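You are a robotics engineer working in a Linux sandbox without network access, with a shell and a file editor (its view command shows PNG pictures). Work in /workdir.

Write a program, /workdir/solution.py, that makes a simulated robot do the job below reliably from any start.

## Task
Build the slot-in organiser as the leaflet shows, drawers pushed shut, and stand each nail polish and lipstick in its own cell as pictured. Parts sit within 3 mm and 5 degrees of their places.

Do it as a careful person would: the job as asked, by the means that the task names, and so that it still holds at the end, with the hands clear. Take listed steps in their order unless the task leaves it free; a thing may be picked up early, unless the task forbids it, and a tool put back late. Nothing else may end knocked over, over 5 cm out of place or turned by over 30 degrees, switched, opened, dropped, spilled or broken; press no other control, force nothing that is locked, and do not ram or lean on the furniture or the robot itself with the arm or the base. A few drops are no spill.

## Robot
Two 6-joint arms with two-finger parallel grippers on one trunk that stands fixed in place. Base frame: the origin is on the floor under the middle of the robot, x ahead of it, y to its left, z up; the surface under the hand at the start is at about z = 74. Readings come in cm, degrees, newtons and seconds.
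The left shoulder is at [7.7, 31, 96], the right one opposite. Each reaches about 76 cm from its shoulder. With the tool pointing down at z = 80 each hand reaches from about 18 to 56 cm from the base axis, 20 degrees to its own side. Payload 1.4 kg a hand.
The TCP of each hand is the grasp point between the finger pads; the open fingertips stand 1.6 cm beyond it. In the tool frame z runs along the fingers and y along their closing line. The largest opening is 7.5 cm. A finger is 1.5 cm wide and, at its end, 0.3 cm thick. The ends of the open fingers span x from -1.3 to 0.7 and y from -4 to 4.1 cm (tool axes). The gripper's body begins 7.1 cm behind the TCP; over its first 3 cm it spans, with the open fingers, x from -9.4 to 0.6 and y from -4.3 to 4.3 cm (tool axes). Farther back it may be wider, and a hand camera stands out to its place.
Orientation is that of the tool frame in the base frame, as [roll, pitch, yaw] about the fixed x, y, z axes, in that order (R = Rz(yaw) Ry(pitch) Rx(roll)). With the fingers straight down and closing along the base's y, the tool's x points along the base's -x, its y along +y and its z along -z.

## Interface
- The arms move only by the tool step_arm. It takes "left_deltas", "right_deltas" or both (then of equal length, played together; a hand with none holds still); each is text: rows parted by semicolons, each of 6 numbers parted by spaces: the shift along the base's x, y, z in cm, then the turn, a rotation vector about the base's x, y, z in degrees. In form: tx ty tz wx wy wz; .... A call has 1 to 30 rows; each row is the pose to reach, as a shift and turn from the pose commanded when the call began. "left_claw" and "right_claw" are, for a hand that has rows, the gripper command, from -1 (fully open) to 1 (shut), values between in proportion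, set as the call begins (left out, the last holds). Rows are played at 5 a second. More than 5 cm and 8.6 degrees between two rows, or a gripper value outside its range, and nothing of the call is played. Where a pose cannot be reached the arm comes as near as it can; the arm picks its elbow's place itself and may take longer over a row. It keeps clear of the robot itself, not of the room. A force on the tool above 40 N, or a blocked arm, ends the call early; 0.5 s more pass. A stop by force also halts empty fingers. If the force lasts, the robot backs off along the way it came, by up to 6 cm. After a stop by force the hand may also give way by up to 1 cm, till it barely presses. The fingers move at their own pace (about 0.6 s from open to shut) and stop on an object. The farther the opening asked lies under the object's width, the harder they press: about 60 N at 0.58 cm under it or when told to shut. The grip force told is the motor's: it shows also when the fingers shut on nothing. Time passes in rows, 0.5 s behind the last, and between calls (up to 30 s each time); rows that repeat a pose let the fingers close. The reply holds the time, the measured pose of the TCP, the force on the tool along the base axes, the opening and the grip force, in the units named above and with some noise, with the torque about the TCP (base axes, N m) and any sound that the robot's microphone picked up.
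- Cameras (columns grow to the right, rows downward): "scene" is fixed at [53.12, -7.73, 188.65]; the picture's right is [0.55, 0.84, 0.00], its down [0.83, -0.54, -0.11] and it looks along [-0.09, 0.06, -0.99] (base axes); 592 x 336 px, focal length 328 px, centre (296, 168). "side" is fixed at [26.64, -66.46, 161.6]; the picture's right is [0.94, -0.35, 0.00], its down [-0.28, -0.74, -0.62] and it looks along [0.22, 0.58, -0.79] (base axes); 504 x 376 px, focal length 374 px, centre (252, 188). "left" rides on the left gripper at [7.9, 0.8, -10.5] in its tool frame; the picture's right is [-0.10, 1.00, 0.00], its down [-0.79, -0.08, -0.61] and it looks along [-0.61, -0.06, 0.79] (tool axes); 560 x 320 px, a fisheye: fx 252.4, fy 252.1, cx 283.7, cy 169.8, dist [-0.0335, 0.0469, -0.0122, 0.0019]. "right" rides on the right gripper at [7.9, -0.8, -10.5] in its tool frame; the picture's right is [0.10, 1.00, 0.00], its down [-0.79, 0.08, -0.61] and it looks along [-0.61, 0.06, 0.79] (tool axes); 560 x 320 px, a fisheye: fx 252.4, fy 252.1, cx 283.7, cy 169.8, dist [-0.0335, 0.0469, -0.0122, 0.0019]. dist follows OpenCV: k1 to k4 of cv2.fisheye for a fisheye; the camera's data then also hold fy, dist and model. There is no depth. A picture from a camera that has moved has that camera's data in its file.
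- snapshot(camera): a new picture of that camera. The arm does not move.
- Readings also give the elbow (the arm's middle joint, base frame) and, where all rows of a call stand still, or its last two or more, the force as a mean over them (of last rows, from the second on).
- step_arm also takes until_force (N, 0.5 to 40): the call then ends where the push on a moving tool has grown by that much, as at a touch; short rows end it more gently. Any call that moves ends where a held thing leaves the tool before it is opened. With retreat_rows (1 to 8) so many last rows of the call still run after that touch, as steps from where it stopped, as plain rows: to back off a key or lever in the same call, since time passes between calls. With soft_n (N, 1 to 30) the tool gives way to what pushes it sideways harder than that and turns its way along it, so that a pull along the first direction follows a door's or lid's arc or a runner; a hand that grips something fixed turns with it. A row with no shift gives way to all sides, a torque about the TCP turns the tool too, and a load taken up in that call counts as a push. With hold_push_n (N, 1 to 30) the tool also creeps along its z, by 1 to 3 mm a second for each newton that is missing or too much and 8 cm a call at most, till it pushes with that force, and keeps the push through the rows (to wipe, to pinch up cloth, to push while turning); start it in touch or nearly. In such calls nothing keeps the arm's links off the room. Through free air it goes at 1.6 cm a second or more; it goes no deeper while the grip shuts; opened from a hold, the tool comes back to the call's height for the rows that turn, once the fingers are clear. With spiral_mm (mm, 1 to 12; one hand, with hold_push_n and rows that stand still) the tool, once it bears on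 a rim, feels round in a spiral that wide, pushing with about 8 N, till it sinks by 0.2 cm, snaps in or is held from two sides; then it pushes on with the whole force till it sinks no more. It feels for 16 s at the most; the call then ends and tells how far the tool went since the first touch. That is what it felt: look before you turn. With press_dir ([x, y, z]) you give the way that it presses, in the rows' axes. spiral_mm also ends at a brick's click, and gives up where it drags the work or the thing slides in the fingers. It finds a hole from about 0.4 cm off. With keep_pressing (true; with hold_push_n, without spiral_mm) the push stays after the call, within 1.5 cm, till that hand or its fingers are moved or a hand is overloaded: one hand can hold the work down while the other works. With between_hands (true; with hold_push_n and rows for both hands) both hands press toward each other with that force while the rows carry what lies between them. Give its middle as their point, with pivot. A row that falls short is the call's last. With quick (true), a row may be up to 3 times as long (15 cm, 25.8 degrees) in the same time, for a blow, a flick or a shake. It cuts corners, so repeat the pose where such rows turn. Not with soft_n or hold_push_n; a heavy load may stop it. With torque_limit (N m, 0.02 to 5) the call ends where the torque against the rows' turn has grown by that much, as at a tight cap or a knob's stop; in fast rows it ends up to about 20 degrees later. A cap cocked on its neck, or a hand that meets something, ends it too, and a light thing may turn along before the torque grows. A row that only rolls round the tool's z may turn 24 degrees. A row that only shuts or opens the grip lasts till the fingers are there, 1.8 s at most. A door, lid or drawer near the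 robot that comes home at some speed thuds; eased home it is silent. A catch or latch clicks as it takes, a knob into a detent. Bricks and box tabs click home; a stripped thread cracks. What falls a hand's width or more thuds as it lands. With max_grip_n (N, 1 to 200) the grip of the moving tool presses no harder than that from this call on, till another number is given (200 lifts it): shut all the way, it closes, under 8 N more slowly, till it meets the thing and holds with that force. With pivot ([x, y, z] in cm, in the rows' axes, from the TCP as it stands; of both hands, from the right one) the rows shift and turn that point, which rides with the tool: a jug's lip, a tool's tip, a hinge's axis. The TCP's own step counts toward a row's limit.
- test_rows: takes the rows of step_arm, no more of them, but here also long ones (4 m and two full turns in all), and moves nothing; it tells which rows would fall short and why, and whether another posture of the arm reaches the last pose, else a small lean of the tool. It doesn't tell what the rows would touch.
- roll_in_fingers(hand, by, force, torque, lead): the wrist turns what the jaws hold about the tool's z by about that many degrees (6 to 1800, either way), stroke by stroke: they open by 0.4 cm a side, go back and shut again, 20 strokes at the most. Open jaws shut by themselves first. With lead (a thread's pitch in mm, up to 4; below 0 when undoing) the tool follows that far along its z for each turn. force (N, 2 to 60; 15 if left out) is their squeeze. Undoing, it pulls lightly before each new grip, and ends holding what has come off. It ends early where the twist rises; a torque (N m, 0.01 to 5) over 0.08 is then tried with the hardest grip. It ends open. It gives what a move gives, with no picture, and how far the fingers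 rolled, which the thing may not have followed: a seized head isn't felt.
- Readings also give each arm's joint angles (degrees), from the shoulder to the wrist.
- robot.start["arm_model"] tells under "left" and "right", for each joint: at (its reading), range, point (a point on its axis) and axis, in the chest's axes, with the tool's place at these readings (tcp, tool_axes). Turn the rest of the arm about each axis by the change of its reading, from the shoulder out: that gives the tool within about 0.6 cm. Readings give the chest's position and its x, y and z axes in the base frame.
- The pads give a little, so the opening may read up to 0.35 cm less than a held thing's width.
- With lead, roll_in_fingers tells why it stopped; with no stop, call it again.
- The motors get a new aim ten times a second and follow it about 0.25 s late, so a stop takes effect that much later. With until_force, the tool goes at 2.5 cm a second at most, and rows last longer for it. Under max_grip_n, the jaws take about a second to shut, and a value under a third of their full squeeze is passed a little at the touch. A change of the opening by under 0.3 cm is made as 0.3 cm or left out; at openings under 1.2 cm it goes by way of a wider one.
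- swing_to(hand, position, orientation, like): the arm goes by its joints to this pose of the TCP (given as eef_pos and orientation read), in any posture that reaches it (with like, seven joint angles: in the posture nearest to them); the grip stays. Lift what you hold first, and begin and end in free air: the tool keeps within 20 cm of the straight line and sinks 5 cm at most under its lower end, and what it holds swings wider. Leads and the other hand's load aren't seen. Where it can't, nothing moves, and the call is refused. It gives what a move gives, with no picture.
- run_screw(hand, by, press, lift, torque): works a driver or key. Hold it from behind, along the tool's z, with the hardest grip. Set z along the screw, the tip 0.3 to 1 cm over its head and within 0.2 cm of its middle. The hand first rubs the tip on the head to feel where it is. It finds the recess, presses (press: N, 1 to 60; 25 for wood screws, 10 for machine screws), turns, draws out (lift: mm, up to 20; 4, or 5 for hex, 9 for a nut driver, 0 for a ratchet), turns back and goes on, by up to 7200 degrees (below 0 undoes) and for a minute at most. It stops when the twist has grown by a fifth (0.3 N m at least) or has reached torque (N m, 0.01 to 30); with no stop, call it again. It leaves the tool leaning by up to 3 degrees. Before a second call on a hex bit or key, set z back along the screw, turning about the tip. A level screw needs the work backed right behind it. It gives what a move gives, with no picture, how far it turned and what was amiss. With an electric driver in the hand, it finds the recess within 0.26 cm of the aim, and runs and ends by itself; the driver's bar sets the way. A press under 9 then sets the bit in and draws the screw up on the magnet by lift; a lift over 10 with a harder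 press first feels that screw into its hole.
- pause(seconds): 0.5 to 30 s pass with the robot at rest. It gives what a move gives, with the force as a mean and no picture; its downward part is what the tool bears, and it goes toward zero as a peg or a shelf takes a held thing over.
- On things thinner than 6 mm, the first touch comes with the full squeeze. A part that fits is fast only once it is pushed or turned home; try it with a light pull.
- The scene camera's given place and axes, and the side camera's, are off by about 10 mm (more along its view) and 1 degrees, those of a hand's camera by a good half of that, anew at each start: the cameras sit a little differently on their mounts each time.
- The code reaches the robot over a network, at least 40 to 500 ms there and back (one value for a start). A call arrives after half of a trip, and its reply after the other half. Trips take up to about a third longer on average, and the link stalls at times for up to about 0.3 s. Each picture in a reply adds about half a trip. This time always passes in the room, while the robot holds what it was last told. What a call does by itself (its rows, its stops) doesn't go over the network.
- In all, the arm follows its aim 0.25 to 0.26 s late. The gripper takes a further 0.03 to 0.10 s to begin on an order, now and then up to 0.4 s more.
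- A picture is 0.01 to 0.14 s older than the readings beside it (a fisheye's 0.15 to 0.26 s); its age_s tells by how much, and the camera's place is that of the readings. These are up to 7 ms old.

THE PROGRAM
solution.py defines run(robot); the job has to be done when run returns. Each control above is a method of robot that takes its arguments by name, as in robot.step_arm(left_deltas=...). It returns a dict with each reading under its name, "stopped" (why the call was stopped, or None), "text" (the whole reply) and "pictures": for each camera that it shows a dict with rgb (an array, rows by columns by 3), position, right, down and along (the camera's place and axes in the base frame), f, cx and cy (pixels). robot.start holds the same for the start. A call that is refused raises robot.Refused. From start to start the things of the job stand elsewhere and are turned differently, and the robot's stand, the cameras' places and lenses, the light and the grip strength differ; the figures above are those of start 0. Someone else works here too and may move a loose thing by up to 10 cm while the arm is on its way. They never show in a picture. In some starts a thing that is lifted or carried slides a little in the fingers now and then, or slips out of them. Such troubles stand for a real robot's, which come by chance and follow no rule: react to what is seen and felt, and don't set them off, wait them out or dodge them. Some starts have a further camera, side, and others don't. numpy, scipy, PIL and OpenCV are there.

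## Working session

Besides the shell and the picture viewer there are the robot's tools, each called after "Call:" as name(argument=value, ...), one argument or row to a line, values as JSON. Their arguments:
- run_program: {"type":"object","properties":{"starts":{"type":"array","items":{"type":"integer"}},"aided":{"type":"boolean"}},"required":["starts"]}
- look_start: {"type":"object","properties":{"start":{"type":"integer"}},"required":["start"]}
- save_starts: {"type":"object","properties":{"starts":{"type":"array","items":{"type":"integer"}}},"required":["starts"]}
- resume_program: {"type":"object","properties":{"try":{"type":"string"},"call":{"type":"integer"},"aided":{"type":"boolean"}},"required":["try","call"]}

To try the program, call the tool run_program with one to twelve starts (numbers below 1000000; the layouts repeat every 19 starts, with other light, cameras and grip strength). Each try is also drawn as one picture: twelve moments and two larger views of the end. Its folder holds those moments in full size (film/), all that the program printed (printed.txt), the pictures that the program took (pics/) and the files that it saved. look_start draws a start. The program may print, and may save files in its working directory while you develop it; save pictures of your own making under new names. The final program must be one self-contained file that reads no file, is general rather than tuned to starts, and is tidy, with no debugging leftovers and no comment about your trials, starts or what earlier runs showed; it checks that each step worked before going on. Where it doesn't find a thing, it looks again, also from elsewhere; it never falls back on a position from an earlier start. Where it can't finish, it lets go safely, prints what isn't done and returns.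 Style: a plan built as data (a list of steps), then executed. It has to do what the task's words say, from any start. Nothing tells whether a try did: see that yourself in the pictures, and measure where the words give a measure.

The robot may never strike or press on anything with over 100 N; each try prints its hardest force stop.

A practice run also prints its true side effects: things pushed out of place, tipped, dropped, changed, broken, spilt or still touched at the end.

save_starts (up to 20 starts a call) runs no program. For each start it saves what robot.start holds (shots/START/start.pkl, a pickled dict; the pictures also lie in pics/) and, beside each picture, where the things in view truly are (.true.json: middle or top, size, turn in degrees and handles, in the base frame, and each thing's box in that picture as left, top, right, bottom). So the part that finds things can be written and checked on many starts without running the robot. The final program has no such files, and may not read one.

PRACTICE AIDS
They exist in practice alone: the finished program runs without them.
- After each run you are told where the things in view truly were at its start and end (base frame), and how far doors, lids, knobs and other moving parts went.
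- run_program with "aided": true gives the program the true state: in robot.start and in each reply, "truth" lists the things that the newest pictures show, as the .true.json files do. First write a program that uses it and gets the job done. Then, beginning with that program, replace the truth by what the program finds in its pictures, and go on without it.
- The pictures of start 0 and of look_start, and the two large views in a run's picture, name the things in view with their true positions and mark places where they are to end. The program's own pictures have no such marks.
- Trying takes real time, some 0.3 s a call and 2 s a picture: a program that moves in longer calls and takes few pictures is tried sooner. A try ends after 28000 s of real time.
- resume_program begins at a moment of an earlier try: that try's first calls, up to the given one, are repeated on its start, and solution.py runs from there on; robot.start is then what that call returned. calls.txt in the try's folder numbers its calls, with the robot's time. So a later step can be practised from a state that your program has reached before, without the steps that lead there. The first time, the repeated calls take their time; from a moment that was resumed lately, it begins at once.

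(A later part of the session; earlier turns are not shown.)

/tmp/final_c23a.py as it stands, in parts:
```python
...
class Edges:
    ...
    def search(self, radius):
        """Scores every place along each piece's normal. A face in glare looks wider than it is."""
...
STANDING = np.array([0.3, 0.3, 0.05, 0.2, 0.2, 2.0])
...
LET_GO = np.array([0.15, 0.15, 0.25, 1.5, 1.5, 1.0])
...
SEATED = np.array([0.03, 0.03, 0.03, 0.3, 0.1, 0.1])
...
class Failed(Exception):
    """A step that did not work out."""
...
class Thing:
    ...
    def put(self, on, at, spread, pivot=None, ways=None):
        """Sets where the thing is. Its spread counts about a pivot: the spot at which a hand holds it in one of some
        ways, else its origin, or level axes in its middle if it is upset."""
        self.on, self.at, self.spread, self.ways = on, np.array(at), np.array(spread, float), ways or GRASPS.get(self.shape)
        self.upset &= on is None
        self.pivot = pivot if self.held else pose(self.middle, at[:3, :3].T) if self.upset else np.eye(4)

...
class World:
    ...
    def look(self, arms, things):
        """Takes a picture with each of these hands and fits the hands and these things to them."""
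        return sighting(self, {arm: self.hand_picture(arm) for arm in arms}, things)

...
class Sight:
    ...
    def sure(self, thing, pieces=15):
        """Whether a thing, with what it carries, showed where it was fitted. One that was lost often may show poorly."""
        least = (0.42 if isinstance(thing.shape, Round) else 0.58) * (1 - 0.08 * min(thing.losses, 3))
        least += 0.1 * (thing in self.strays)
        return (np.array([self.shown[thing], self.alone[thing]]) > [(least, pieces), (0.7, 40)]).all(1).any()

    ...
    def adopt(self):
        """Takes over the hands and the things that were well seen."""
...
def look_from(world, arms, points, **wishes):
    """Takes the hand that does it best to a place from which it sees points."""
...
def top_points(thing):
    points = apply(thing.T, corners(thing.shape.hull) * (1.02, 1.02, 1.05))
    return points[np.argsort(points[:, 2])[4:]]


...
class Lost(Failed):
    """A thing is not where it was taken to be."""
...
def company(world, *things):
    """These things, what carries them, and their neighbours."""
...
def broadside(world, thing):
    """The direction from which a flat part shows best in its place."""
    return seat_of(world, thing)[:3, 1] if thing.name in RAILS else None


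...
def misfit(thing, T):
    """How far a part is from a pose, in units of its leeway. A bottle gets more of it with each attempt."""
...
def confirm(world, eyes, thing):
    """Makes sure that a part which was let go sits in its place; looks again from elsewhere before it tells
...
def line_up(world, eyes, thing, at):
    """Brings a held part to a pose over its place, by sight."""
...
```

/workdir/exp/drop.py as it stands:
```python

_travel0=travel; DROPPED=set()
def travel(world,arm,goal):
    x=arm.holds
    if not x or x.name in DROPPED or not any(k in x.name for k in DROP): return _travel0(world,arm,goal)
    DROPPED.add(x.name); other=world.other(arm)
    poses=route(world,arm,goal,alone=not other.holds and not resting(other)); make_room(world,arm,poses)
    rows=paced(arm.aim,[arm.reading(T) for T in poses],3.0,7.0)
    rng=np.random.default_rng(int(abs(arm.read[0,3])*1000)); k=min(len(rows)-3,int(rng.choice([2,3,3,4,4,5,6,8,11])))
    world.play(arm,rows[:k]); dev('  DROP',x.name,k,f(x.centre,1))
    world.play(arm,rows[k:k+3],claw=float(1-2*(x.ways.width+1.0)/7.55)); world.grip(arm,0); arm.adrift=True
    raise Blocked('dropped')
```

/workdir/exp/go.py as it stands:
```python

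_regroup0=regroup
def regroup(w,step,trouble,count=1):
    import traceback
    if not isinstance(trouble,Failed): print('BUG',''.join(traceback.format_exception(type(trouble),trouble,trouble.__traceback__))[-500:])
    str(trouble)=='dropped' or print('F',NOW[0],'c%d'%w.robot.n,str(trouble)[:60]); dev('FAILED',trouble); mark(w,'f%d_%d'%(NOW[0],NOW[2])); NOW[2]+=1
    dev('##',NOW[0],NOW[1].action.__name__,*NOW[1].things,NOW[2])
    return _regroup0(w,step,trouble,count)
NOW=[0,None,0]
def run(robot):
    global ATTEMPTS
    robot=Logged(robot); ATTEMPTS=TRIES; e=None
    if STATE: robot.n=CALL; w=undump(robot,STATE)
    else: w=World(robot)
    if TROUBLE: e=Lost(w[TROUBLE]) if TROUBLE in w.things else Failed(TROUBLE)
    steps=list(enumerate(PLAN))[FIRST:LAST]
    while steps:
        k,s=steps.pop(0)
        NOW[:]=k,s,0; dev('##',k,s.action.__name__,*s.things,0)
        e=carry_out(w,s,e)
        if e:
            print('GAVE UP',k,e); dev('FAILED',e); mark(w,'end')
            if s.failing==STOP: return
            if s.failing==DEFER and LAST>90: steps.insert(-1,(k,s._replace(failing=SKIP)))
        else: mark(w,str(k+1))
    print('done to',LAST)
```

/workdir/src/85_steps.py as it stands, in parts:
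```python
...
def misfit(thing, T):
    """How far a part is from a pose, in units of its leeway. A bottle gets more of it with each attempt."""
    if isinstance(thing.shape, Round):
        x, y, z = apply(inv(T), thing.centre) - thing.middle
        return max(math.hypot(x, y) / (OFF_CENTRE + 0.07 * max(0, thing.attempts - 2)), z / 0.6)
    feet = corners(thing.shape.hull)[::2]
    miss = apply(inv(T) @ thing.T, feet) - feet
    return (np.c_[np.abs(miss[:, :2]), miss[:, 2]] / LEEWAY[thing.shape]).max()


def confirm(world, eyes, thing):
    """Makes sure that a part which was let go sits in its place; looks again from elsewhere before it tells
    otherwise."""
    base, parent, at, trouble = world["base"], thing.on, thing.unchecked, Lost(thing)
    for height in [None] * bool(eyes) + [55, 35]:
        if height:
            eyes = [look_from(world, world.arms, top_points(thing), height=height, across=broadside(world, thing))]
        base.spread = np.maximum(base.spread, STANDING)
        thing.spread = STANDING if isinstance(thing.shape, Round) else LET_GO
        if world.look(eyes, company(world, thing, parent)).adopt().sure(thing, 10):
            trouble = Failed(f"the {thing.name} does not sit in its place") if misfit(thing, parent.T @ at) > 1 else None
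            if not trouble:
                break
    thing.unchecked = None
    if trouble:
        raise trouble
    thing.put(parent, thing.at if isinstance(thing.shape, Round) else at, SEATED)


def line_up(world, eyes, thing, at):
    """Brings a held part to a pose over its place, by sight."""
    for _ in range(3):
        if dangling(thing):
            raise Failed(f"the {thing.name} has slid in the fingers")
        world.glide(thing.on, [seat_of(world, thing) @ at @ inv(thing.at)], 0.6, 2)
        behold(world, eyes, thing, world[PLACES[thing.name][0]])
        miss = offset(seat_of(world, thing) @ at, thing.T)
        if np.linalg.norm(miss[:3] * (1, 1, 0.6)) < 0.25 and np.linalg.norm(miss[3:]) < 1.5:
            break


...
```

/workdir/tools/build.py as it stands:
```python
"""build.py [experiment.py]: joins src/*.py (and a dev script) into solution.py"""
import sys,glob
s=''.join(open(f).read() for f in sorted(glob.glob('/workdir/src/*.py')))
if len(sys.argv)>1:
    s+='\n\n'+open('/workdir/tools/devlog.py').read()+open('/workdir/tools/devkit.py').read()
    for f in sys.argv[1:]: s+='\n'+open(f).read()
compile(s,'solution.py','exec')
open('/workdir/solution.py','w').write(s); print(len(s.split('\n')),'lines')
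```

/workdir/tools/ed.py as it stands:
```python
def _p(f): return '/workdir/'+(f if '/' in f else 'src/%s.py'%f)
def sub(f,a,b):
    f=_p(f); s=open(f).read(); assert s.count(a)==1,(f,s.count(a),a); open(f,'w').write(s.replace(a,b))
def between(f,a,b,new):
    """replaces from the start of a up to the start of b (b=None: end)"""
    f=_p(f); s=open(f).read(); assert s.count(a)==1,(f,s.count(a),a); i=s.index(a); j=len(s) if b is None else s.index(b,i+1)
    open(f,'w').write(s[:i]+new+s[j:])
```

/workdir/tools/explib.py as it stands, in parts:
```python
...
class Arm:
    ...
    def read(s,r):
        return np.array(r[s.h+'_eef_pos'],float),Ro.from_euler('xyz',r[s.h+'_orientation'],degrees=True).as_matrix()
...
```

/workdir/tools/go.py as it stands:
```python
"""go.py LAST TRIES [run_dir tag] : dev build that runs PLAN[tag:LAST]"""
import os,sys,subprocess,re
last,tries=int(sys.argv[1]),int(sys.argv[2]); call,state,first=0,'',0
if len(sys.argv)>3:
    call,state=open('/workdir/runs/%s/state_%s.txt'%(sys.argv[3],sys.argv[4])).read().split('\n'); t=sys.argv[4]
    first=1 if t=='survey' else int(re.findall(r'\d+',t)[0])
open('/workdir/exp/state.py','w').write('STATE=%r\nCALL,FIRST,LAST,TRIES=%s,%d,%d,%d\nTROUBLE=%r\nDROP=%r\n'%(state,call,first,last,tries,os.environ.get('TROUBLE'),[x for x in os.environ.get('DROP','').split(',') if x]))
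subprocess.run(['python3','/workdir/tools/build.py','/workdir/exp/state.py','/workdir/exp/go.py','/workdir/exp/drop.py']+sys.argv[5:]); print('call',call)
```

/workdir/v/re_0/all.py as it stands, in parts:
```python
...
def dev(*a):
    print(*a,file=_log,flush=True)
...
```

```bash
cd /workdir && sed -n '455,482p' runs/062_start219/calls.txt | tr '\n' ';'; echo; sed -n '620,756p' runs/062_start219/calls.txt | awk '{printf "%s%s ", $1, substr($4,2,1)}'; echo; ls runs/062_start219/pics/*.png | wc -l; python3 - <<'E'
import glob,os
L=[l.split() for l in open('/workdir/runs/062_start219/calls.txt')]
ns=[int(l[0]) for l in L if l[3]=='snapshot']
fs=sorted((f for f in glob.glob('/workdir/runs/062_start219/pics/*.png') if not os.path.basename(f).startswith('000_')),key=lambda f:int(os.path.basename(f).split('_')[0]))
print(len(ns),len(fs))
m=dict(zip(ns,fs[len(fs)-len(ns):]))
print([(n,os.path.basename(f)) for n,f in m.items() if n>455])
E
cat tools/mont.py
```

```text
455 993.6 s snapshot;456 997.1 s step_arm;457 997.3 s snapshot;458 997.9 s snapshot;459 1002.4 s step_arm;460 1002.6 s snapshot;461 1004.8 s step_arm;462 1007.6 s step_arm;463 1007.8 s snapshot;464 1010.9 s step_arm;465 1012.6 s step_arm;466 1015.8 s step_arm;467 1017.5 s step_arm;468 1022.7 s step_arm;469 1024.1 s step_arm;470 1024.3 s snapshot;471 1024.7 s snapshot;472 1028.6 s step_arm;473 1028.8 s snapshot;474 1029.2 s snapshot;475 1032.0 s step_arm;476 1034.2 s step_arm;477 1035.7 s step_arm;478 1037.0 s step_arm;479 1037.3 s snapshot;480 1037.6 s snapshot;481 1040.5 s step_arm;482 1042.7 s step_arm;
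620t 621t 622t 623n 624n 625t 626n 627n 628t 629t 630t 631t 632n 633n 634t 635t 636t 637t 638n 639n 640t 641t 642t 643t 644n 645n 646t 647t 648t 649t 650n 651n 652t 653t 654n 655n 656t 657n 658t 659t 660n 661t 662t 663t 664t 665t 666t 667n 668n 669t 670n 671n 672t 673n 674n 675t 676n 677n 678t 679t 680t 681t 682n 683n 684t 685t 686t 687t 688n 689n 690t 691t 692t 693t 694n 695n 696t 697t 698n 699n 700t 701n 702t 703t 704n 705t 706t 707t 708t 709t 710n 711n 712t 713n 714n 715t 716n 717n 718t 719n 720n 721t 722t 723t 724t 725n 726n 727t 728t 729t 730t 731n 732n 733t 734t 735t 736t 737n 738n 739t 740t 741t 742t 743n 744n 745t 746t 747t 748t 749n 750n 751t 752t 753n 754n 755t 756t 
273
269 269
[(457, '509_left.png'), (458, '510_left.png'), (460, '513_left.png'), (463, '516_left.png'), (470, '523_left.png'), (471, '524_right.png'), (473, '526_left.png'), (474, '527_right.png'), (479, '532_left.png'), (480, '533_right.png'), (485, '538_left.png'), (486, '539_right.png'), (489, '542_left.png'), (490, '543_right.png'), (494, '548_left.png'), (496, '550_left.png'), (498, '552_right.png'), (501, '555_right.png'), (508, '562_right.png'), (509, '563_left.png'), (511, '565_right.png'), (512, '566_left.png'), (517, '571_right.png'), (518, '572_left.png'), (523, '578_right.png'), (524, '579_left.png'), (527, '582_right.png'), (528, '583_left.png'), (530, '585_right.png'), (533, '588_right.png'), (539, '594_right.png'), (540, '595_left.png'), (542, '597_right.png'), (543, '598_left.png'), (548, '603_right.png'), (549, '604_left.png'), (554, '610_right.png'), (555, '611_left.png'), (558, '614_right.png'), (559, '615_left.png'), (561, '617_right.png'), (564, '620_right.png'), (570, '626_right.png'), (571, '627_left.png'), (573, '629_right.png'), (574, '630_left.png'), (579, '635_right.png'),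 (580, '636_left.png'), (583, '639_right.png'), (584, '640_left.png'), (587, '643_left.png'), (590, '647_left.png'), (597, '654_left.png'), (598, '655_right.png'), (600, '657_left.png'), (601, '658_right.png'), (606, '663_left.png'), (607, '664_right.png'), (610, '667_left.png'), (611, '668_right.png'), (613, '670_left.png'), (616, '673_left.png'), (623, '681_left.png'), (624, '682_right.png'), (626, '684_left.png'), (627, '685_right.png'), (632, '690_left.png'), (633, '691_right.png'), (638, '696_left.png'), (639, '697_right.png'), (644, '702_left.png'), (645, '703_right.png'), (650, '708_left.png'), (651, '709_right.png'), (654, '712_left.png'), (655, '713_right.png'), (657, '715_left.png'), (660, '718_left.png'), (667, '726_left.png'), (668, '727_right.png'), (670, '729_left.png'), (671, '730_right.png'), (673, '732_left.png'), (674, '733_right.png'), (676, '735_left.png'), (677, '736_right.png'), (682, '741_left.png'), (683, '742_right.png'), (688, '747_left.png'), (689, '748_right.png'), (694, '753_left.png'), (695, '754_right.png'), (698, '757_left.png'), (699, '758_right.png'), (701, '760_left.png'), (704, '763_left.png'), (710, '770_left.png'), (711, '771_right.png'), (713, '773_left.png'), (714, '774_right.png'), (716, '776_left.png'), (717, '777_right.png'), (719, '779_left.png'), (720, '780_right.png'), (725, '785_left.png'), (726, '786_right.png'), (731, '791_left.png'), (732, '792_right.png'), (737, '797_left.png'), (738, '798_right.png'), (743, '803_left.png'), (744, '804_right.png'), (749, '809_left.png'), (750, '810_right.png'), (753, '813_left.png'), (754, '814_right.png')]
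import sys,cv2,numpy as np
# usage: mont.py out scale cols rot files...
out,sc,cols,rot=sys.argv[1],float(sys.argv[2]),int(sys.argv[3]),int(sys.argv[4])
ims=[]
for f in sys.argv[5:]:
    im=cv2.imread(f)
    if im is None: continue
    if rot: im=im[::-1,::-1].copy()
    im=cv2.resize(im,None,fx=sc,fy=sc,interpolation=cv2.INTER_CUBIC if sc>1 else cv2.INTER_AREA)
    cv2.putText(im,f.split('/')[-1][:-4],(5,18),0,0.55,(0,255,255),2)
    ims.append(im)
H=max(i.shape[0] for i in ims);W=max(i.shape[1] for i in ims)
ims=[np.pad(i,((0,H-i.shape[0]),(0,W-i.shape[1]),(0,0))) for i in ims]
while len(ims)%cols: ims.append(ims[0]*0)
cv2.imwrite(out,np.vstack([np.hstack(ims[i:i+cols]) for i in range(0,len(ims),cols)]))
```

```bash
cd /workdir && P=runs/062_start219/pics; python3 tools/mont.py v/t219.png 1.35 2 1 $P/538_left.png $P/539_right.png $P/542_left.png $P/543_right.png $P/548_left.png $P/550_left.png
```

```text
(no output)
```

View /workdir/v/t219.png

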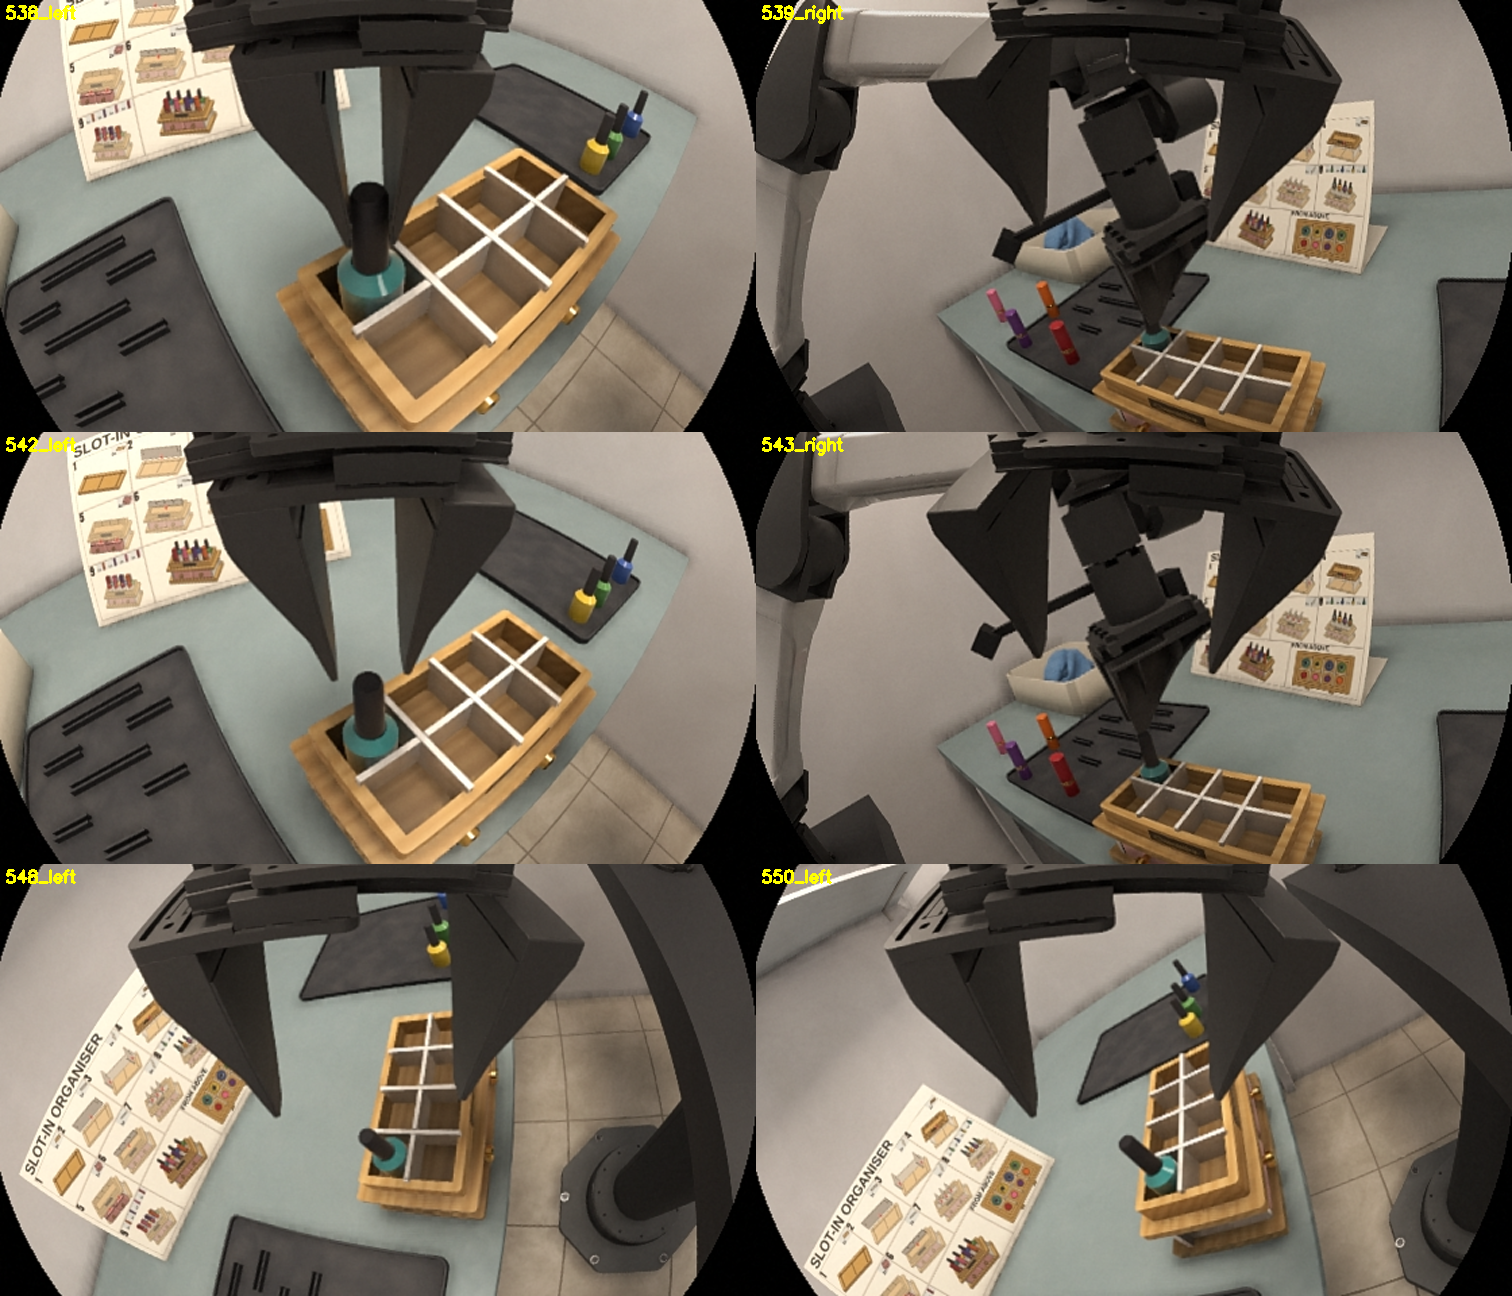

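```bash
cd /workdir && cat tools/devkit.py | head -120; grep -n -A40 "## 18 fit_in teal" runs/060_start177/dev.txt | cut -c1-220 | head -60
```

```text
np.set_printoptions(precision=2,suppress=True,linewidth=190)
import time as _time, base64 as _b64, zlib as _zlib
_log=open('dev.txt','w')
def dev(*a):
    print(*a,file=_log,flush=True)
def overlay(fit,view,sc=2):
    im=cv2.resize(np.clip(view.what.rgb,0,255).astype(np.uint8)[:,:,::-1],None,fx=sc,fy=sc,interpolation=cv2.INTER_CUBIC)
    for e in fit.edges:
        if e.view is not view: continue
        d,s=e.nearest(0.8); px=view.what.project(apply(inv(view.T)@e.body.T,e.p))
        for q,dd,ss in zip(px,d,s):
            cv2.circle(im,tuple(np.rint(((q+.5)*sc-.5)*16).astype(int).tolist()),14,(0,200,0) if abs(dd)<1 and ss>.2 else (0,0,255),-1,cv2.LINE_AA,4)
    return im[::-1,::-1].copy() if view.what.fisheye else im
def short(n): return ''.join(x[:3] for x in n.split())
def f(v,p=2): return '['+' '.join('%.*f'%(p if i<3 else 1,x) for i,x in enumerate(np.ravel(v)))+']'
_fit0=Sight.fit
def _fit(self):
    t=_time.process_time(); _fit0(self); t=_time.process_time()-t; n=self.world.robot.n
    try:
        cv2.imwrite('L%04d%s.jpg'%(n,'w'*(self.wider>1)),np.vstack([overlay(self.last,v) for v in self.views.values()]),[1,85])
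    except Exception as e: dev('overlay',e)
    dev('  L%d%s %.1fs'%(n,'w'*(self.wider>1),t),' '.join('%s%s'%(a.name[0],f(offset(a.T,self.nodes[a].T))) for a in self.views),'|',' '.join('%s %.2f/%d'%(short(x.name),*self.alone[x]) for x in self.things if self.alone[x][1]>3),
        *[' grip'+f(offset(x.at,inv(self.nodes[x.on].T)@self.nodes[x].T)) for x in self.things if isinstance(x.on,Arm)])
    tr=truth_list(self.world.robot.last); out=[]
    for x in self.things[:2]:
        c=apply(self.nodes[x].T,x.middle); key=x.name.split()[-1].replace('side','side panel') if 'back' not in x.name else 'back'
        cand=[t for t in tr if key in t['name'] and 'centre' in t]
        if cand:
            t=min(cand,key=lambda t:np.linalg.norm(c-t['centre'])); T=self.nodes[x].T
            out.append('%s err%s yaw %.1f/%.0f tilt %.1f/%s'%(short(x.name),f(c-t['centre']),yaw_of(T),t.get('yaw',0),tilt_of(T),t.get('tilt')))
    if out: dev('     truth',' '.join(out))
    return self
Sight.fit=_fit
_work0=work_in
def work_in(world,arm,seat,turned,stroke):
    x=arm.holds
    try: _work0(world,arm,seat,turned,stroke)
    finally:
        P=inv(seat)@x.T@inv(turned); dev('   stroke spot',f(apply(P,stroke.spot)-stroke.spot),'want',f(apply(stroke.at,stroke.spot)-stroke.spot),'rot',f(rotvec(P[:3,:3]),1),'want',f(rotvec(stroke.at[:3,:3]),1))
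def truth_list(r):
    t=r.get('truth',[]); return t['things'] if isinstance(t,dict) else t
_send0=World._send
def _send(self,a,rows,claw):
    try: _send0(self,a,rows,claw)
    finally:
        r=self.robot.last
        extra=[l[:110] for l in r['text'].split('\n') if l and not l.startswith(('time_s','left_','right_','chest','left joints','right joints'))]
        dev('    c%d t%.0f %s n%d at%s off%s F%s w%.2f/%.0f'%(self.robot.n,r['time_s'],a.name[0],len(rows),f(a.read[:3,3],1),f(np.r_[a.read[:3,3]-a.aim[:3,3],rotvec(a.read[:3,:3]@a.aim[:3,:3].T)]),f(r[a.name+'_wrist_force'],0),a.opening,r[a.name+'_gripper_force']),*extra)
World._send=_send
_find0=Search.find
def _find(self,thing,*a,**k):
    r=_find0(self,thing,*a,**k); dev('  find',thing.name,r and '%.2f %s yaw %.0f tilt %.0f'%(r[0],f(r[1][:3,3],1),yaw_of(r[1]),tilt_of(r[1]))); return r
Search.find=_find
_facing0=Search.facing
def _facing(self,thing,T):
    r=_facing0(self,thing,T); dev('  facing',thing.name,'%.0f %.2f'%(yaw_of(T),r)); return r
Search.facing=_facing
def dump(w):
    nm=lambda x:x and x.name
    d=dict(things={x.name:{k:(nm(v) if k=='on' else v) for k,v in x.__dict__.items() if k not in('shape','balls','weight','middle','ways')}|{'wi':([GRASPS.get(x.shape)]+RESCUES.get(x.shape,[])).index(x.ways)} for x in w.things.values()},
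       arms={a.name:{k:(nm(v) if k=='holds' else v) for k,v in a.__dict__.items() if k!='lens'} for a in w.arms},
       fx=[(x.shape.boxes,x.at) for x in w.fixtures],rest={k:v for k,v in w.__dict__.items() if k not in('robot','left','right','arms','things','fixtures','lost')},lost=[x.name for x in w.lost])
    return _b64.b64encode(_zlib.compress(_pickle.dumps(d))).decode()
WALL=66.
def undump(robot,s):
    d=_pickle.loads(_zlib.decompress(_b64.b64decode(s))); w=World.__new__(World); w.robot=robot; w.shunned=[]; w.__dict__.update(d['rest'])
    w.things={n:Thing(n,sh) for n,sh in SHAPES.items()}; w.left,w.right=w.arms=[Arm.__new__(Arm),Arm.__new__(Arm)]
    by={**w.things,'left':w.left,'right':w.right,None:None}
    for n,v in d['things'].items():
        x=w.things[n]; x.__dict__.update(v,on=by[v['on']]); x.ways=([GRASPS.get(x.shape)]+RESCUES.get(x.shape,[]))[v.get('wi',0)]
    for n,v in d['arms'].items(): by[n].__dict__.update(v,holds=by[v['holds']]); by[n].__dict__.setdefault('wall',WALL if n=='left' else WALL-160)
    for a in w.arms:
        if 'error' in a.__dict__: a.looks,a.errors,a.adrift=a.seen_at[None],a.__dict__.pop('error')[None],False
    w.lost=[w.things[n] for n in d.get('lost',[])]
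    w.fixtures=[]
    for h,T in d['fx']: w.fixtures.append(Thing('fixture',Solid('white',list(np.reshape(h,(-1,2,3))),spacing=9))); w.fixtures[-1].put(None,T,np.zeros(6))
    return w
def mark(w,tag):
    open('state_%s.txt'%tag,'w').write('%d\n%s'%(w.robot.n,dump(w))); dev('== %s call %d cpu %.0f'%(tag,w.robot.n,_time.process_time()))

_misfit0=misfit
def misfit(thing,T):
    r=_misfit0(thing,T); dev('   misfit %.2f'%r,f(offset(T,thing.T))); return r
_learn0=Arm.learn
def _learn(self,true,cov):
    far=apart(self.seen_at,self.read); e=self.error(self.read); _learn0(self,true,cov)
    print(self.name[0],*np.r_[far,self.solve(self.read)[0],self.errors[-1],self.errors[-1]-e].round(2),file=_errs,flush=True)
Arm.learn=_learn; _errs=open('errs.txt','w')
_take0,_ho0,_draw0,_exam0,_seize0=take_up,hand_over,draw_out,examine,seize
def told(x,w):
    out='%s c%s yaw %.0f tilt %.0f'%(short(x.name),f(x.centre,1),yaw_of(x.T),tilt_of(x.T)); key=x.name.split()[-1] if 'back' not in x.name else 'back'
    cand=[t for t in truth_list(w.robot.last) if key in t['name'] and 'centre' in t]
    if cand:
        t=min(cand,key=lambda t:np.linalg.norm(x.centre-t['centre'])); z=apply(x.T,corners(x.shape.hull))[:,2]
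        out+=' err%s true yaw %s tilt %s z %.1f-%.1f/%s'%(f(x.centre-t['centre'],1),t.get('yaw'),t.get('tilt'),z.min(),z.max(),t.get('foot_top_z'))
    return out
def examine(w,x):
    r=_exam0(w,x); dev('  EXAMINED',r,told(x,w)); return r
def draw_out(w,x): dev('  DRAW_OUT'); return _draw0(w,x)
def hand_over(w,x): dev('  HAND_OVER'); return _ho0(w,x)
def seize(w,x,h):
    dev('  SEIZE',h.arm.name,'ways %d cost %.1f'%(([GRASPS[x.shape]]+RESCUES[x.shape]).index(h.ways),h.cost),f(h.ways.spots[h.index][:3,3],1),'tool tilt %.0f'%(180-tilt_of(x.T@h.take@h.ways.taken[h.index,h.slant]))); return _seize0(w,x,h)
_judged0=Hunt.judged
def _judged(self,T):
    m,U=_judged0(self,T); dev('     judged %.2f'%m,'c',f(apply(U,self.thing.middle),1),'tilt %.0f'%tilt_of(U)); return m,U
Hunt.judged=_judged
665:## 18 fit_in teal polish 0
666-  SEIZE right ways 0 cost 4.3 [0.0 0.0 5.8] tool tilt 30
667-    c510 t1172 r n15 at[44.5 -35.7 88.6] off[0.14 -0.11 0.00 0.2 -0.1 -0.4] F[-0 1 0] w7.47/0
668-  L511 0.3s r[0.47 0.62 0.19 -1.8 -1.0 0.6] | teapol 0.95/45 tra 1.00/50 grepol 0.94/54 yelpol 0.91/53 blupol 0.99/62 oralip 1.00/62
669-    c512 t1175 r n4 at[44.5 -35.7 88.5] off[0.13 -0.07 -0.09 0.0 0.0 -0.4] F[-1 -0 0] w3.58/0
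670-    c513 t1178 r n9 at[45.5 -36.7 85.3] off[-0.05 -0.09 -0.05 0.1 0.2 0.1] F[-1 0 1] w3.58/0
671-  L514 0.3s r[0.03 0.13 -0.05 -0.1 -0.0 -0.1] | teapol 0.99/51 tra 0.99/48 grepol 0.96/82 yelpol 0.91/50 blupol 0.98/79 oralip 0.99/70
672-    c515 t1181 r n10 at[47.2 -37.2 82.2] off[-0.08 0.12 -0.10 -0.0 0.2 -0.1] F[-1 0 1] w3.58/0
673-    c516 t1183 r n4 at[47.2 -37.2 82.2] off[-0.07 0.09 -0.11 0.1 0.2 -0.0] F[-1 -0 1] w1.46/55
674-    c517 t1185 r n8 at[47.1 -37.1 83.8] off[-0.13 0.12 -0.21 0.0 0.3 -0.0] F[-0 0 -1] w1.46/55
675-    c518 t1190 l n18 at[21.0 42.6 103.0] off[0.03 0.09 -0.04 0.4 -0.2 0.0] F[1 0 0] w2.50/0
676-    c519 t1196 r n25 at[46.0 6.0 93.6] off[-0.04 0.03 -0.41 -0.3 0.4 -0.1] F[1 1 -0] w1.46/54
677-    c520 t1200 l n17 at[38.7 20.2 100.9] off[0.06 0.06 -0.20 0.1 0.2 -0.2] F[-1 0 -0] w2.50/0
678-    c521 t1202 l n2 at[38.8 20.2 100.9] off[0.10 0.06 -0.17 -0.2 0.3 -0.0] F[-0 0 0] w7.41/0
679-  L523 0.5s r[0.32 -0.27 0.26 -1.0 -0.2 0.4] l[-0.45 0.07 -0.00 1.2 -1.2 0.7] | teapol 0.85/100 dec 0.87/270 middiv 0.89/22 londiv 0.94/61 lefdiv 0.95/64 bas 0.84/68  grip[-0.26 -0.00 0.06 -0.1 2.4 -0.0]
680-    c524 t1205 r n5 at[45.8 6.3 92.6] off[-0.10 -0.05 -0.31 -0.2 0.4 0.1] F[1 1 -1] w1.46/56
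681-  L526 0.4s r[0.02 0.01 0.05 -0.2 -0.1 -0.0] l[-0.03 -0.01 0.01 0.0 0.1 0.0] | teapol 0.83/101 dec 0.90/267 londiv 0.95/65 middiv 0.91/25 lefdiv 0.92/67 bas 0.83/68  grip[-0.01 0.00 -0.00 -0.0 0.1 0.0]
682-    c527 t1209 r n8 at[45.8 6.4 89.7] off[-0.05 0.07 -0.10 -0.4 0.2 -0.1] F[0 -0 -0] w1.46/55
683-   stroke spot [-0.01 -0.07 0.50] want [0.00 0.00 0.60] rot [-0.2 -0.4 -0.1] want [0.0 0.0 0.0]
684-    c528 t1211 r n7 at[45.8 6.3 89.1] off[-0.03 0.02 -0.04 -0.4 0.2 -0.1] F[-0 -1 -1] w1.46/55
685-   stroke spot [0.03 -0.05 -0.09] want [0.00 0.00 -0.05] rot [-0.2 -0.4 -0.1] want [0.0 0.0 0.0]
686-    c529 t1213 r n4 at[45.8 6.3 89.0] off[-0.04 0.00 -0.10 -0.3 0.3 -0.1] F[0 -0 1] w1.46/55
687-   stroke spot [0.04 -0.07 -0.10] want [0.00 0.00 0.00] rot [-0.3 -0.3 -0.1] want [0.0 0.0 0.0]
688-    c530 t1214 r n3 at[45.7 6.4 89.1] off[-0.07 0.08 0.03 -0.2 0.1 0.0] F[-2 -2 -2] w1.46/55
689-  L532 0.4s r[-0.03 -0.01 -0.02 0.0 -0.0 -0.1] l[0.01 -0.02 -0.00 -0.1 0.0 0.0] | teapol 0.76/61 dec 0.84/322 londiv 0.91/95 middiv 0.94/52 lefdiv 0.89/73 bas 0.82/68  grip[-0.08 -0.00 -0.01 0.0 0.2 -0.0]
690-   misfit 0.29 [-0.11 0.02 0.08 -0.3 0.8 0.0]
691-    c533 t1217 r n2 at[45.8 6.4 89.1] off[0.02 0.10 0.03 -0.2 0.1 0.0] F[0 0 1] w2.67/0
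692-    c534 t1219 r n9 at[44.6 5.3 92.4] off[0.05 0.07 -0.17 -0.2 0.1 -0.1] F[-0 0 -1] w2.67/0
693-  L536 0.4s r[0.00 0.02 0.03 0.1 0.0 0.0] l[0.04 -0.03 -0.01 0.0 -0.0 -0.0] | teapol 0.87/91 dec 0.87/300 londiv 0.92/78 middiv 0.93/44 lefdiv 0.90/66 bas 0.79/63
694-   misfit 0.46 [0.09 -0.04 0.00 0.0 0.0 0.0]
695-== 19 call 536 cpu 92
696-## 19 fit_in yellow polish 0
697-  SEIZE right ways 0 cost 3.4 [0.0 0.0 5.8] tool tilt 25
698-    c537 t1226 r n20 at[51.2 -31.7 88.9] off[0.09 0.08 -0.13 -0.1 0.2 0.2] F[1 0 -1] w2.67/0
699-  L538 0.2s r[0.05 0.22 0.04 -0.5 -0.5 -0.1] | yelpol 0.99/56 tra 0.99/51 oralip 0.99/47 blupol 0.99/31
700-    c539 t1228 r n2 at[51.1 -31.7 88.9] off[0.05 0.05 -0.10 -0.1 0.0 0.2] F[1 0 0] w3.56/0
701-    c540 t1230 r n9 at[51.8 -32.4 85.2] off[-0.21 -0.06 -0.13 -0.0 0.3 0.2] F[-0 0 1] w3.56/0
702-  L541 0.2s r[0.01 0.05 -0.04 0.0 -0.0 0.1] | yelpol 0.97/72 tra 1.00/53 grepol 0.32/8 oralip 1.00/73 blupol 0.99/36
703-    c542 t1234 r n10 at[53.4 -32.6 82.4] off[0.07 0.10 0.15 -0.0 0.2 -0.1] F[-1 0 -1] w3.56/0
704-    c543 t1236 r n4 at[53.5 -32.7 82.4] off[0.15 0.08 0.11 -0.1 0.1 -0.1] F[-0 0 0] w1.44/55
705-    c544 t1238 r n8 at[53.5 -32.6 84.0] off[0.01 0.06 -0.18 -0.1 0.4 -0.1] F[1 -0 -1] w1.44/55
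```

```bash
cd /workdir && cat > /tmp/conf.py <<'E'
import re,glob,numpy as np
first=[];seqs=[];n=0;retry=0
for d in sorted(glob.glob('/workdir/runs/05[3589]_*')+glob.glob('/workdir/runs/060_*')):
    try: txt=open(d+'/dev.txt').read()
    except: continue
    for blk in re.split(r'(?m)^## ',txt):
        h=blk.split('\n')[0]
        if 'fit_in' not in h or not re.search('polish|lipstick',h): continue
        m=re.findall(r'misfit (\S+) \[(\S+) (\S+) (\S+)',blk)
        if len(m)<2: continue
        m=np.array(m,float); n+=1; first.append(m[1])
        if len(m)>2 or m[1][0]>1: seqs.append((d[-12:],h,m,'FAILED' in blk))
print(n,len(seqs))
F=np.array(first); print(np.percentile(F[:,0],[50,75,90,95]))
for d,h,m,fl in seqs: print(d,h[10:],'held %.2f |'%m[0,0],' '.join('%.2f'%x for x in m[1:,0]),'FAIL'*fl)
E
python3 /tmp/conf.py
```

```text
487 56
[0.57  0.78  1.03  1.227]
053_start117 orange lipstick 1 held 0.40 | 1.30 0.80 
053_start126 teal polish 0 held 0.31 | 1.22 0.92 
053_start126 pink lipstick 0 held 0.61 | 1.23 1.53 2.75 FAIL
053_start127 red lipstick 0 held 0.29 | 1.03 0.96 
053_start128 teal polish 0 held 0.28 | 1.01 1.00 1.01 FAIL
053_start130 yellow polish 1 held 0.41 | 1.28 1.24 1.29 FAIL
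053_start130 red lipstick 0 held 0.49 | 1.64 1.46 1.61 FAIL
053_start133 red lipstick 0 held 0.53 | 1.36 1.73 1.57 FAIL
053_start133 purple lipstick 1 held 0.79 | 3.02 3.02 2.71 FAIL
053_start134 yellow polish 0 held 0.84 | 1.22 1.17 1.04 FAIL
053_start134 yellow polish 1 held 0.28 | 1.08 1.07 1.20 FAIL
053_start134 blue polish 0 held 0.35 | 1.09 0.90 
053_start134 pink lipstick 1 held 0.87 | 1.10 0.68 
055_start136 red lipstick 0 held 0.38 | 1.46 0.95 
055_start144 blue polish 0 held 0.10 | 1.02 1.11 1.02 FAIL
055_start145 pink lipstick 0 held 0.88 | 1.08 0.51 
055_start146 green polish 0 held 0.39 | 1.28 1.24 1.12 FAIL
055_start148 yellow polish 0 held 0.82 | 1.45 1.45 1.51 FAIL
055_start148 red lipstick 0 held 0.98 | 1.03 1.04 1.13 FAIL
055_start149 pink lipstick 1 held 0.71 | 1.37 1.12 1.35 FAIL
055_start150 purple lipstick 0 held 0.71 | 3.33 3.79 4.09 FAIL
055_start152 purple lipstick 2 held 0.89 | 1.94 2.21 2.63 FAIL
055_start154 blue polish 0 held 0.59 | 1.10 1.25 1.45 FAIL
058_start123 green polish 0 held 0.25 | 1.06 0.89 
058_start124 green polish 0 held 0.42 | 1.11 1.09 1.22 FAIL
058_start138 blue polish 0 held 0.49 | 1.18 1.23 1.09 FAIL
058_start138 green polish 0 held 0.19 | 1.02 0.87 
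058_start138 purple lipstick 0 held 0.47 | 1.06 1.08 1.16 FAIL
058_start139 teal polish 0 held 0.76 | 1.14 1.01 1.19 FAIL
058_start139 purple lipstick 0 held 0.54 | 1.05 0.89 
058_start140 purple lipstick 0 held 0.74 | 1.14 1.19 1.42 FAIL
058_start142 red lipstick 0 held 0.53 | 1.27 1.16 1.22 FAIL
058_start143 red lipstick 0 held 0.98 | 1.10 1.54 1.13 FAIL
058_start163 teal polish 0 held 0.46 | 1.26 1.22 1.45 FAIL
058_start163 blue polish 0 held 0.38 | 1.22 1.11 0.86 
059_start160 yellow polish 0 held 0.53 | 1.13 1.05 0.78 
059_start160 pink lipstick 0 held 0.62 | 1.33 1.03 1.14 FAIL
059_start160 pink lipstick 1 held 0.72 | 1.28 1.02 1.30 FAIL
059_start164 blue polish 0 held 0.60 | 1.03 0.96 
059_start168 red lipstick 0 held 0.53 | 1.35 1.79 1.64 FAIL
059_start170 green polish 0 held 0.25 | 1.07 1.18 1.19 FAIL
059_start172 purple lipstick 0 held 0.91 | 1.33 1.54 1.38 FAIL
059_start173 teal polish 0 held 0.23 | 1.03 0.81 
059_start173 blue polish 0 held 0.50 | 1.18 1.21 1.34 FAIL
059_start174 teal polish 1 held 0.93 | 1.27 1.28 1.31 FAIL
059_start174 orange lipstick 0 held 0.67 | 1.05 1.53 1.60 FAIL
060_start177 green polish 0 held 0.70 | 1.30 1.39 1.42 FAIL
060_start178 yellow polish 0 held 0.78 | 1.13 1.10 1.05 FAIL
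060_start181 green polish 0 held 0.51 | 1.55 1.44 1.26 FAIL
060_start183 teal polish 0 held 0.43 | 1.14 1.17 1.56 FAIL
060_start183 purple lipstick 0 held 0.67 | 2.60 2.31 2.48 FAIL
060_start186 teal polish 0 held 0.36 | 1.08 0.95 
060_start186 blue polish 0 held 0.38 | 1.01 0.95 
060_start186 red lipstick 0 held 0.57 | 1.31 1.61 1.57 FAIL
060_start196 red lipstick 0 held 0.50 | 1.67 1.25 1.48 FAIL
060_start196 red lipstick 1 held 0.44 | 1.35 2.10 1.69 FAIL
```

```bash
cd /workdir && python3 - <<'E'
exec(open('tools/ed.py').read())
between('85_steps','def confirm(','def line_up(','''def confirm(world, eyes, thing):
    """Makes sure that a part which was let go sits in its place; looks again from elsewhere before it tells
    otherwise. For a bottle, which is easily set anew, the mean of the looks counts."""
    base, parent, at, misfits = world["base"], thing.on, thing.unchecked, []
    spread, verdict = (STANDING, np.mean) if isinstance(thing.shape, Round) else (LET_GO, min)
    for height in [None] * bool(eyes) + [55, 35]:
        if height:
            eyes = [look_from(world, world.arms, top_points(thing), height=height, across=broadside(world, thing))]
        base.spread, thing.spread = np.maximum(base.spread, STANDING), spread
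        if world.look(eyes, company(world, thing, parent)).adopt().sure(thing, 10):
            misfits.append(misfit(thing, parent.T @ at))
            if verdict(misfits) <= 1:
                break
    thing.unchecked = None
    if not misfits:
        raise Lost(thing)
    if verdict(misfits) > 1:
        raise Failed(f"the {thing.name} does not sit in its place")
    thing.put(parent, thing.at if isinstance(thing.shape, Round) else at, SEATED)


''')
sub('85_steps','OFF_CENTRE + 0.07 * max','OFF_CENTRE + 0.04 * max')
E
python3 tools/go.py 99 9
```

```text
3612 lines
call 0
```

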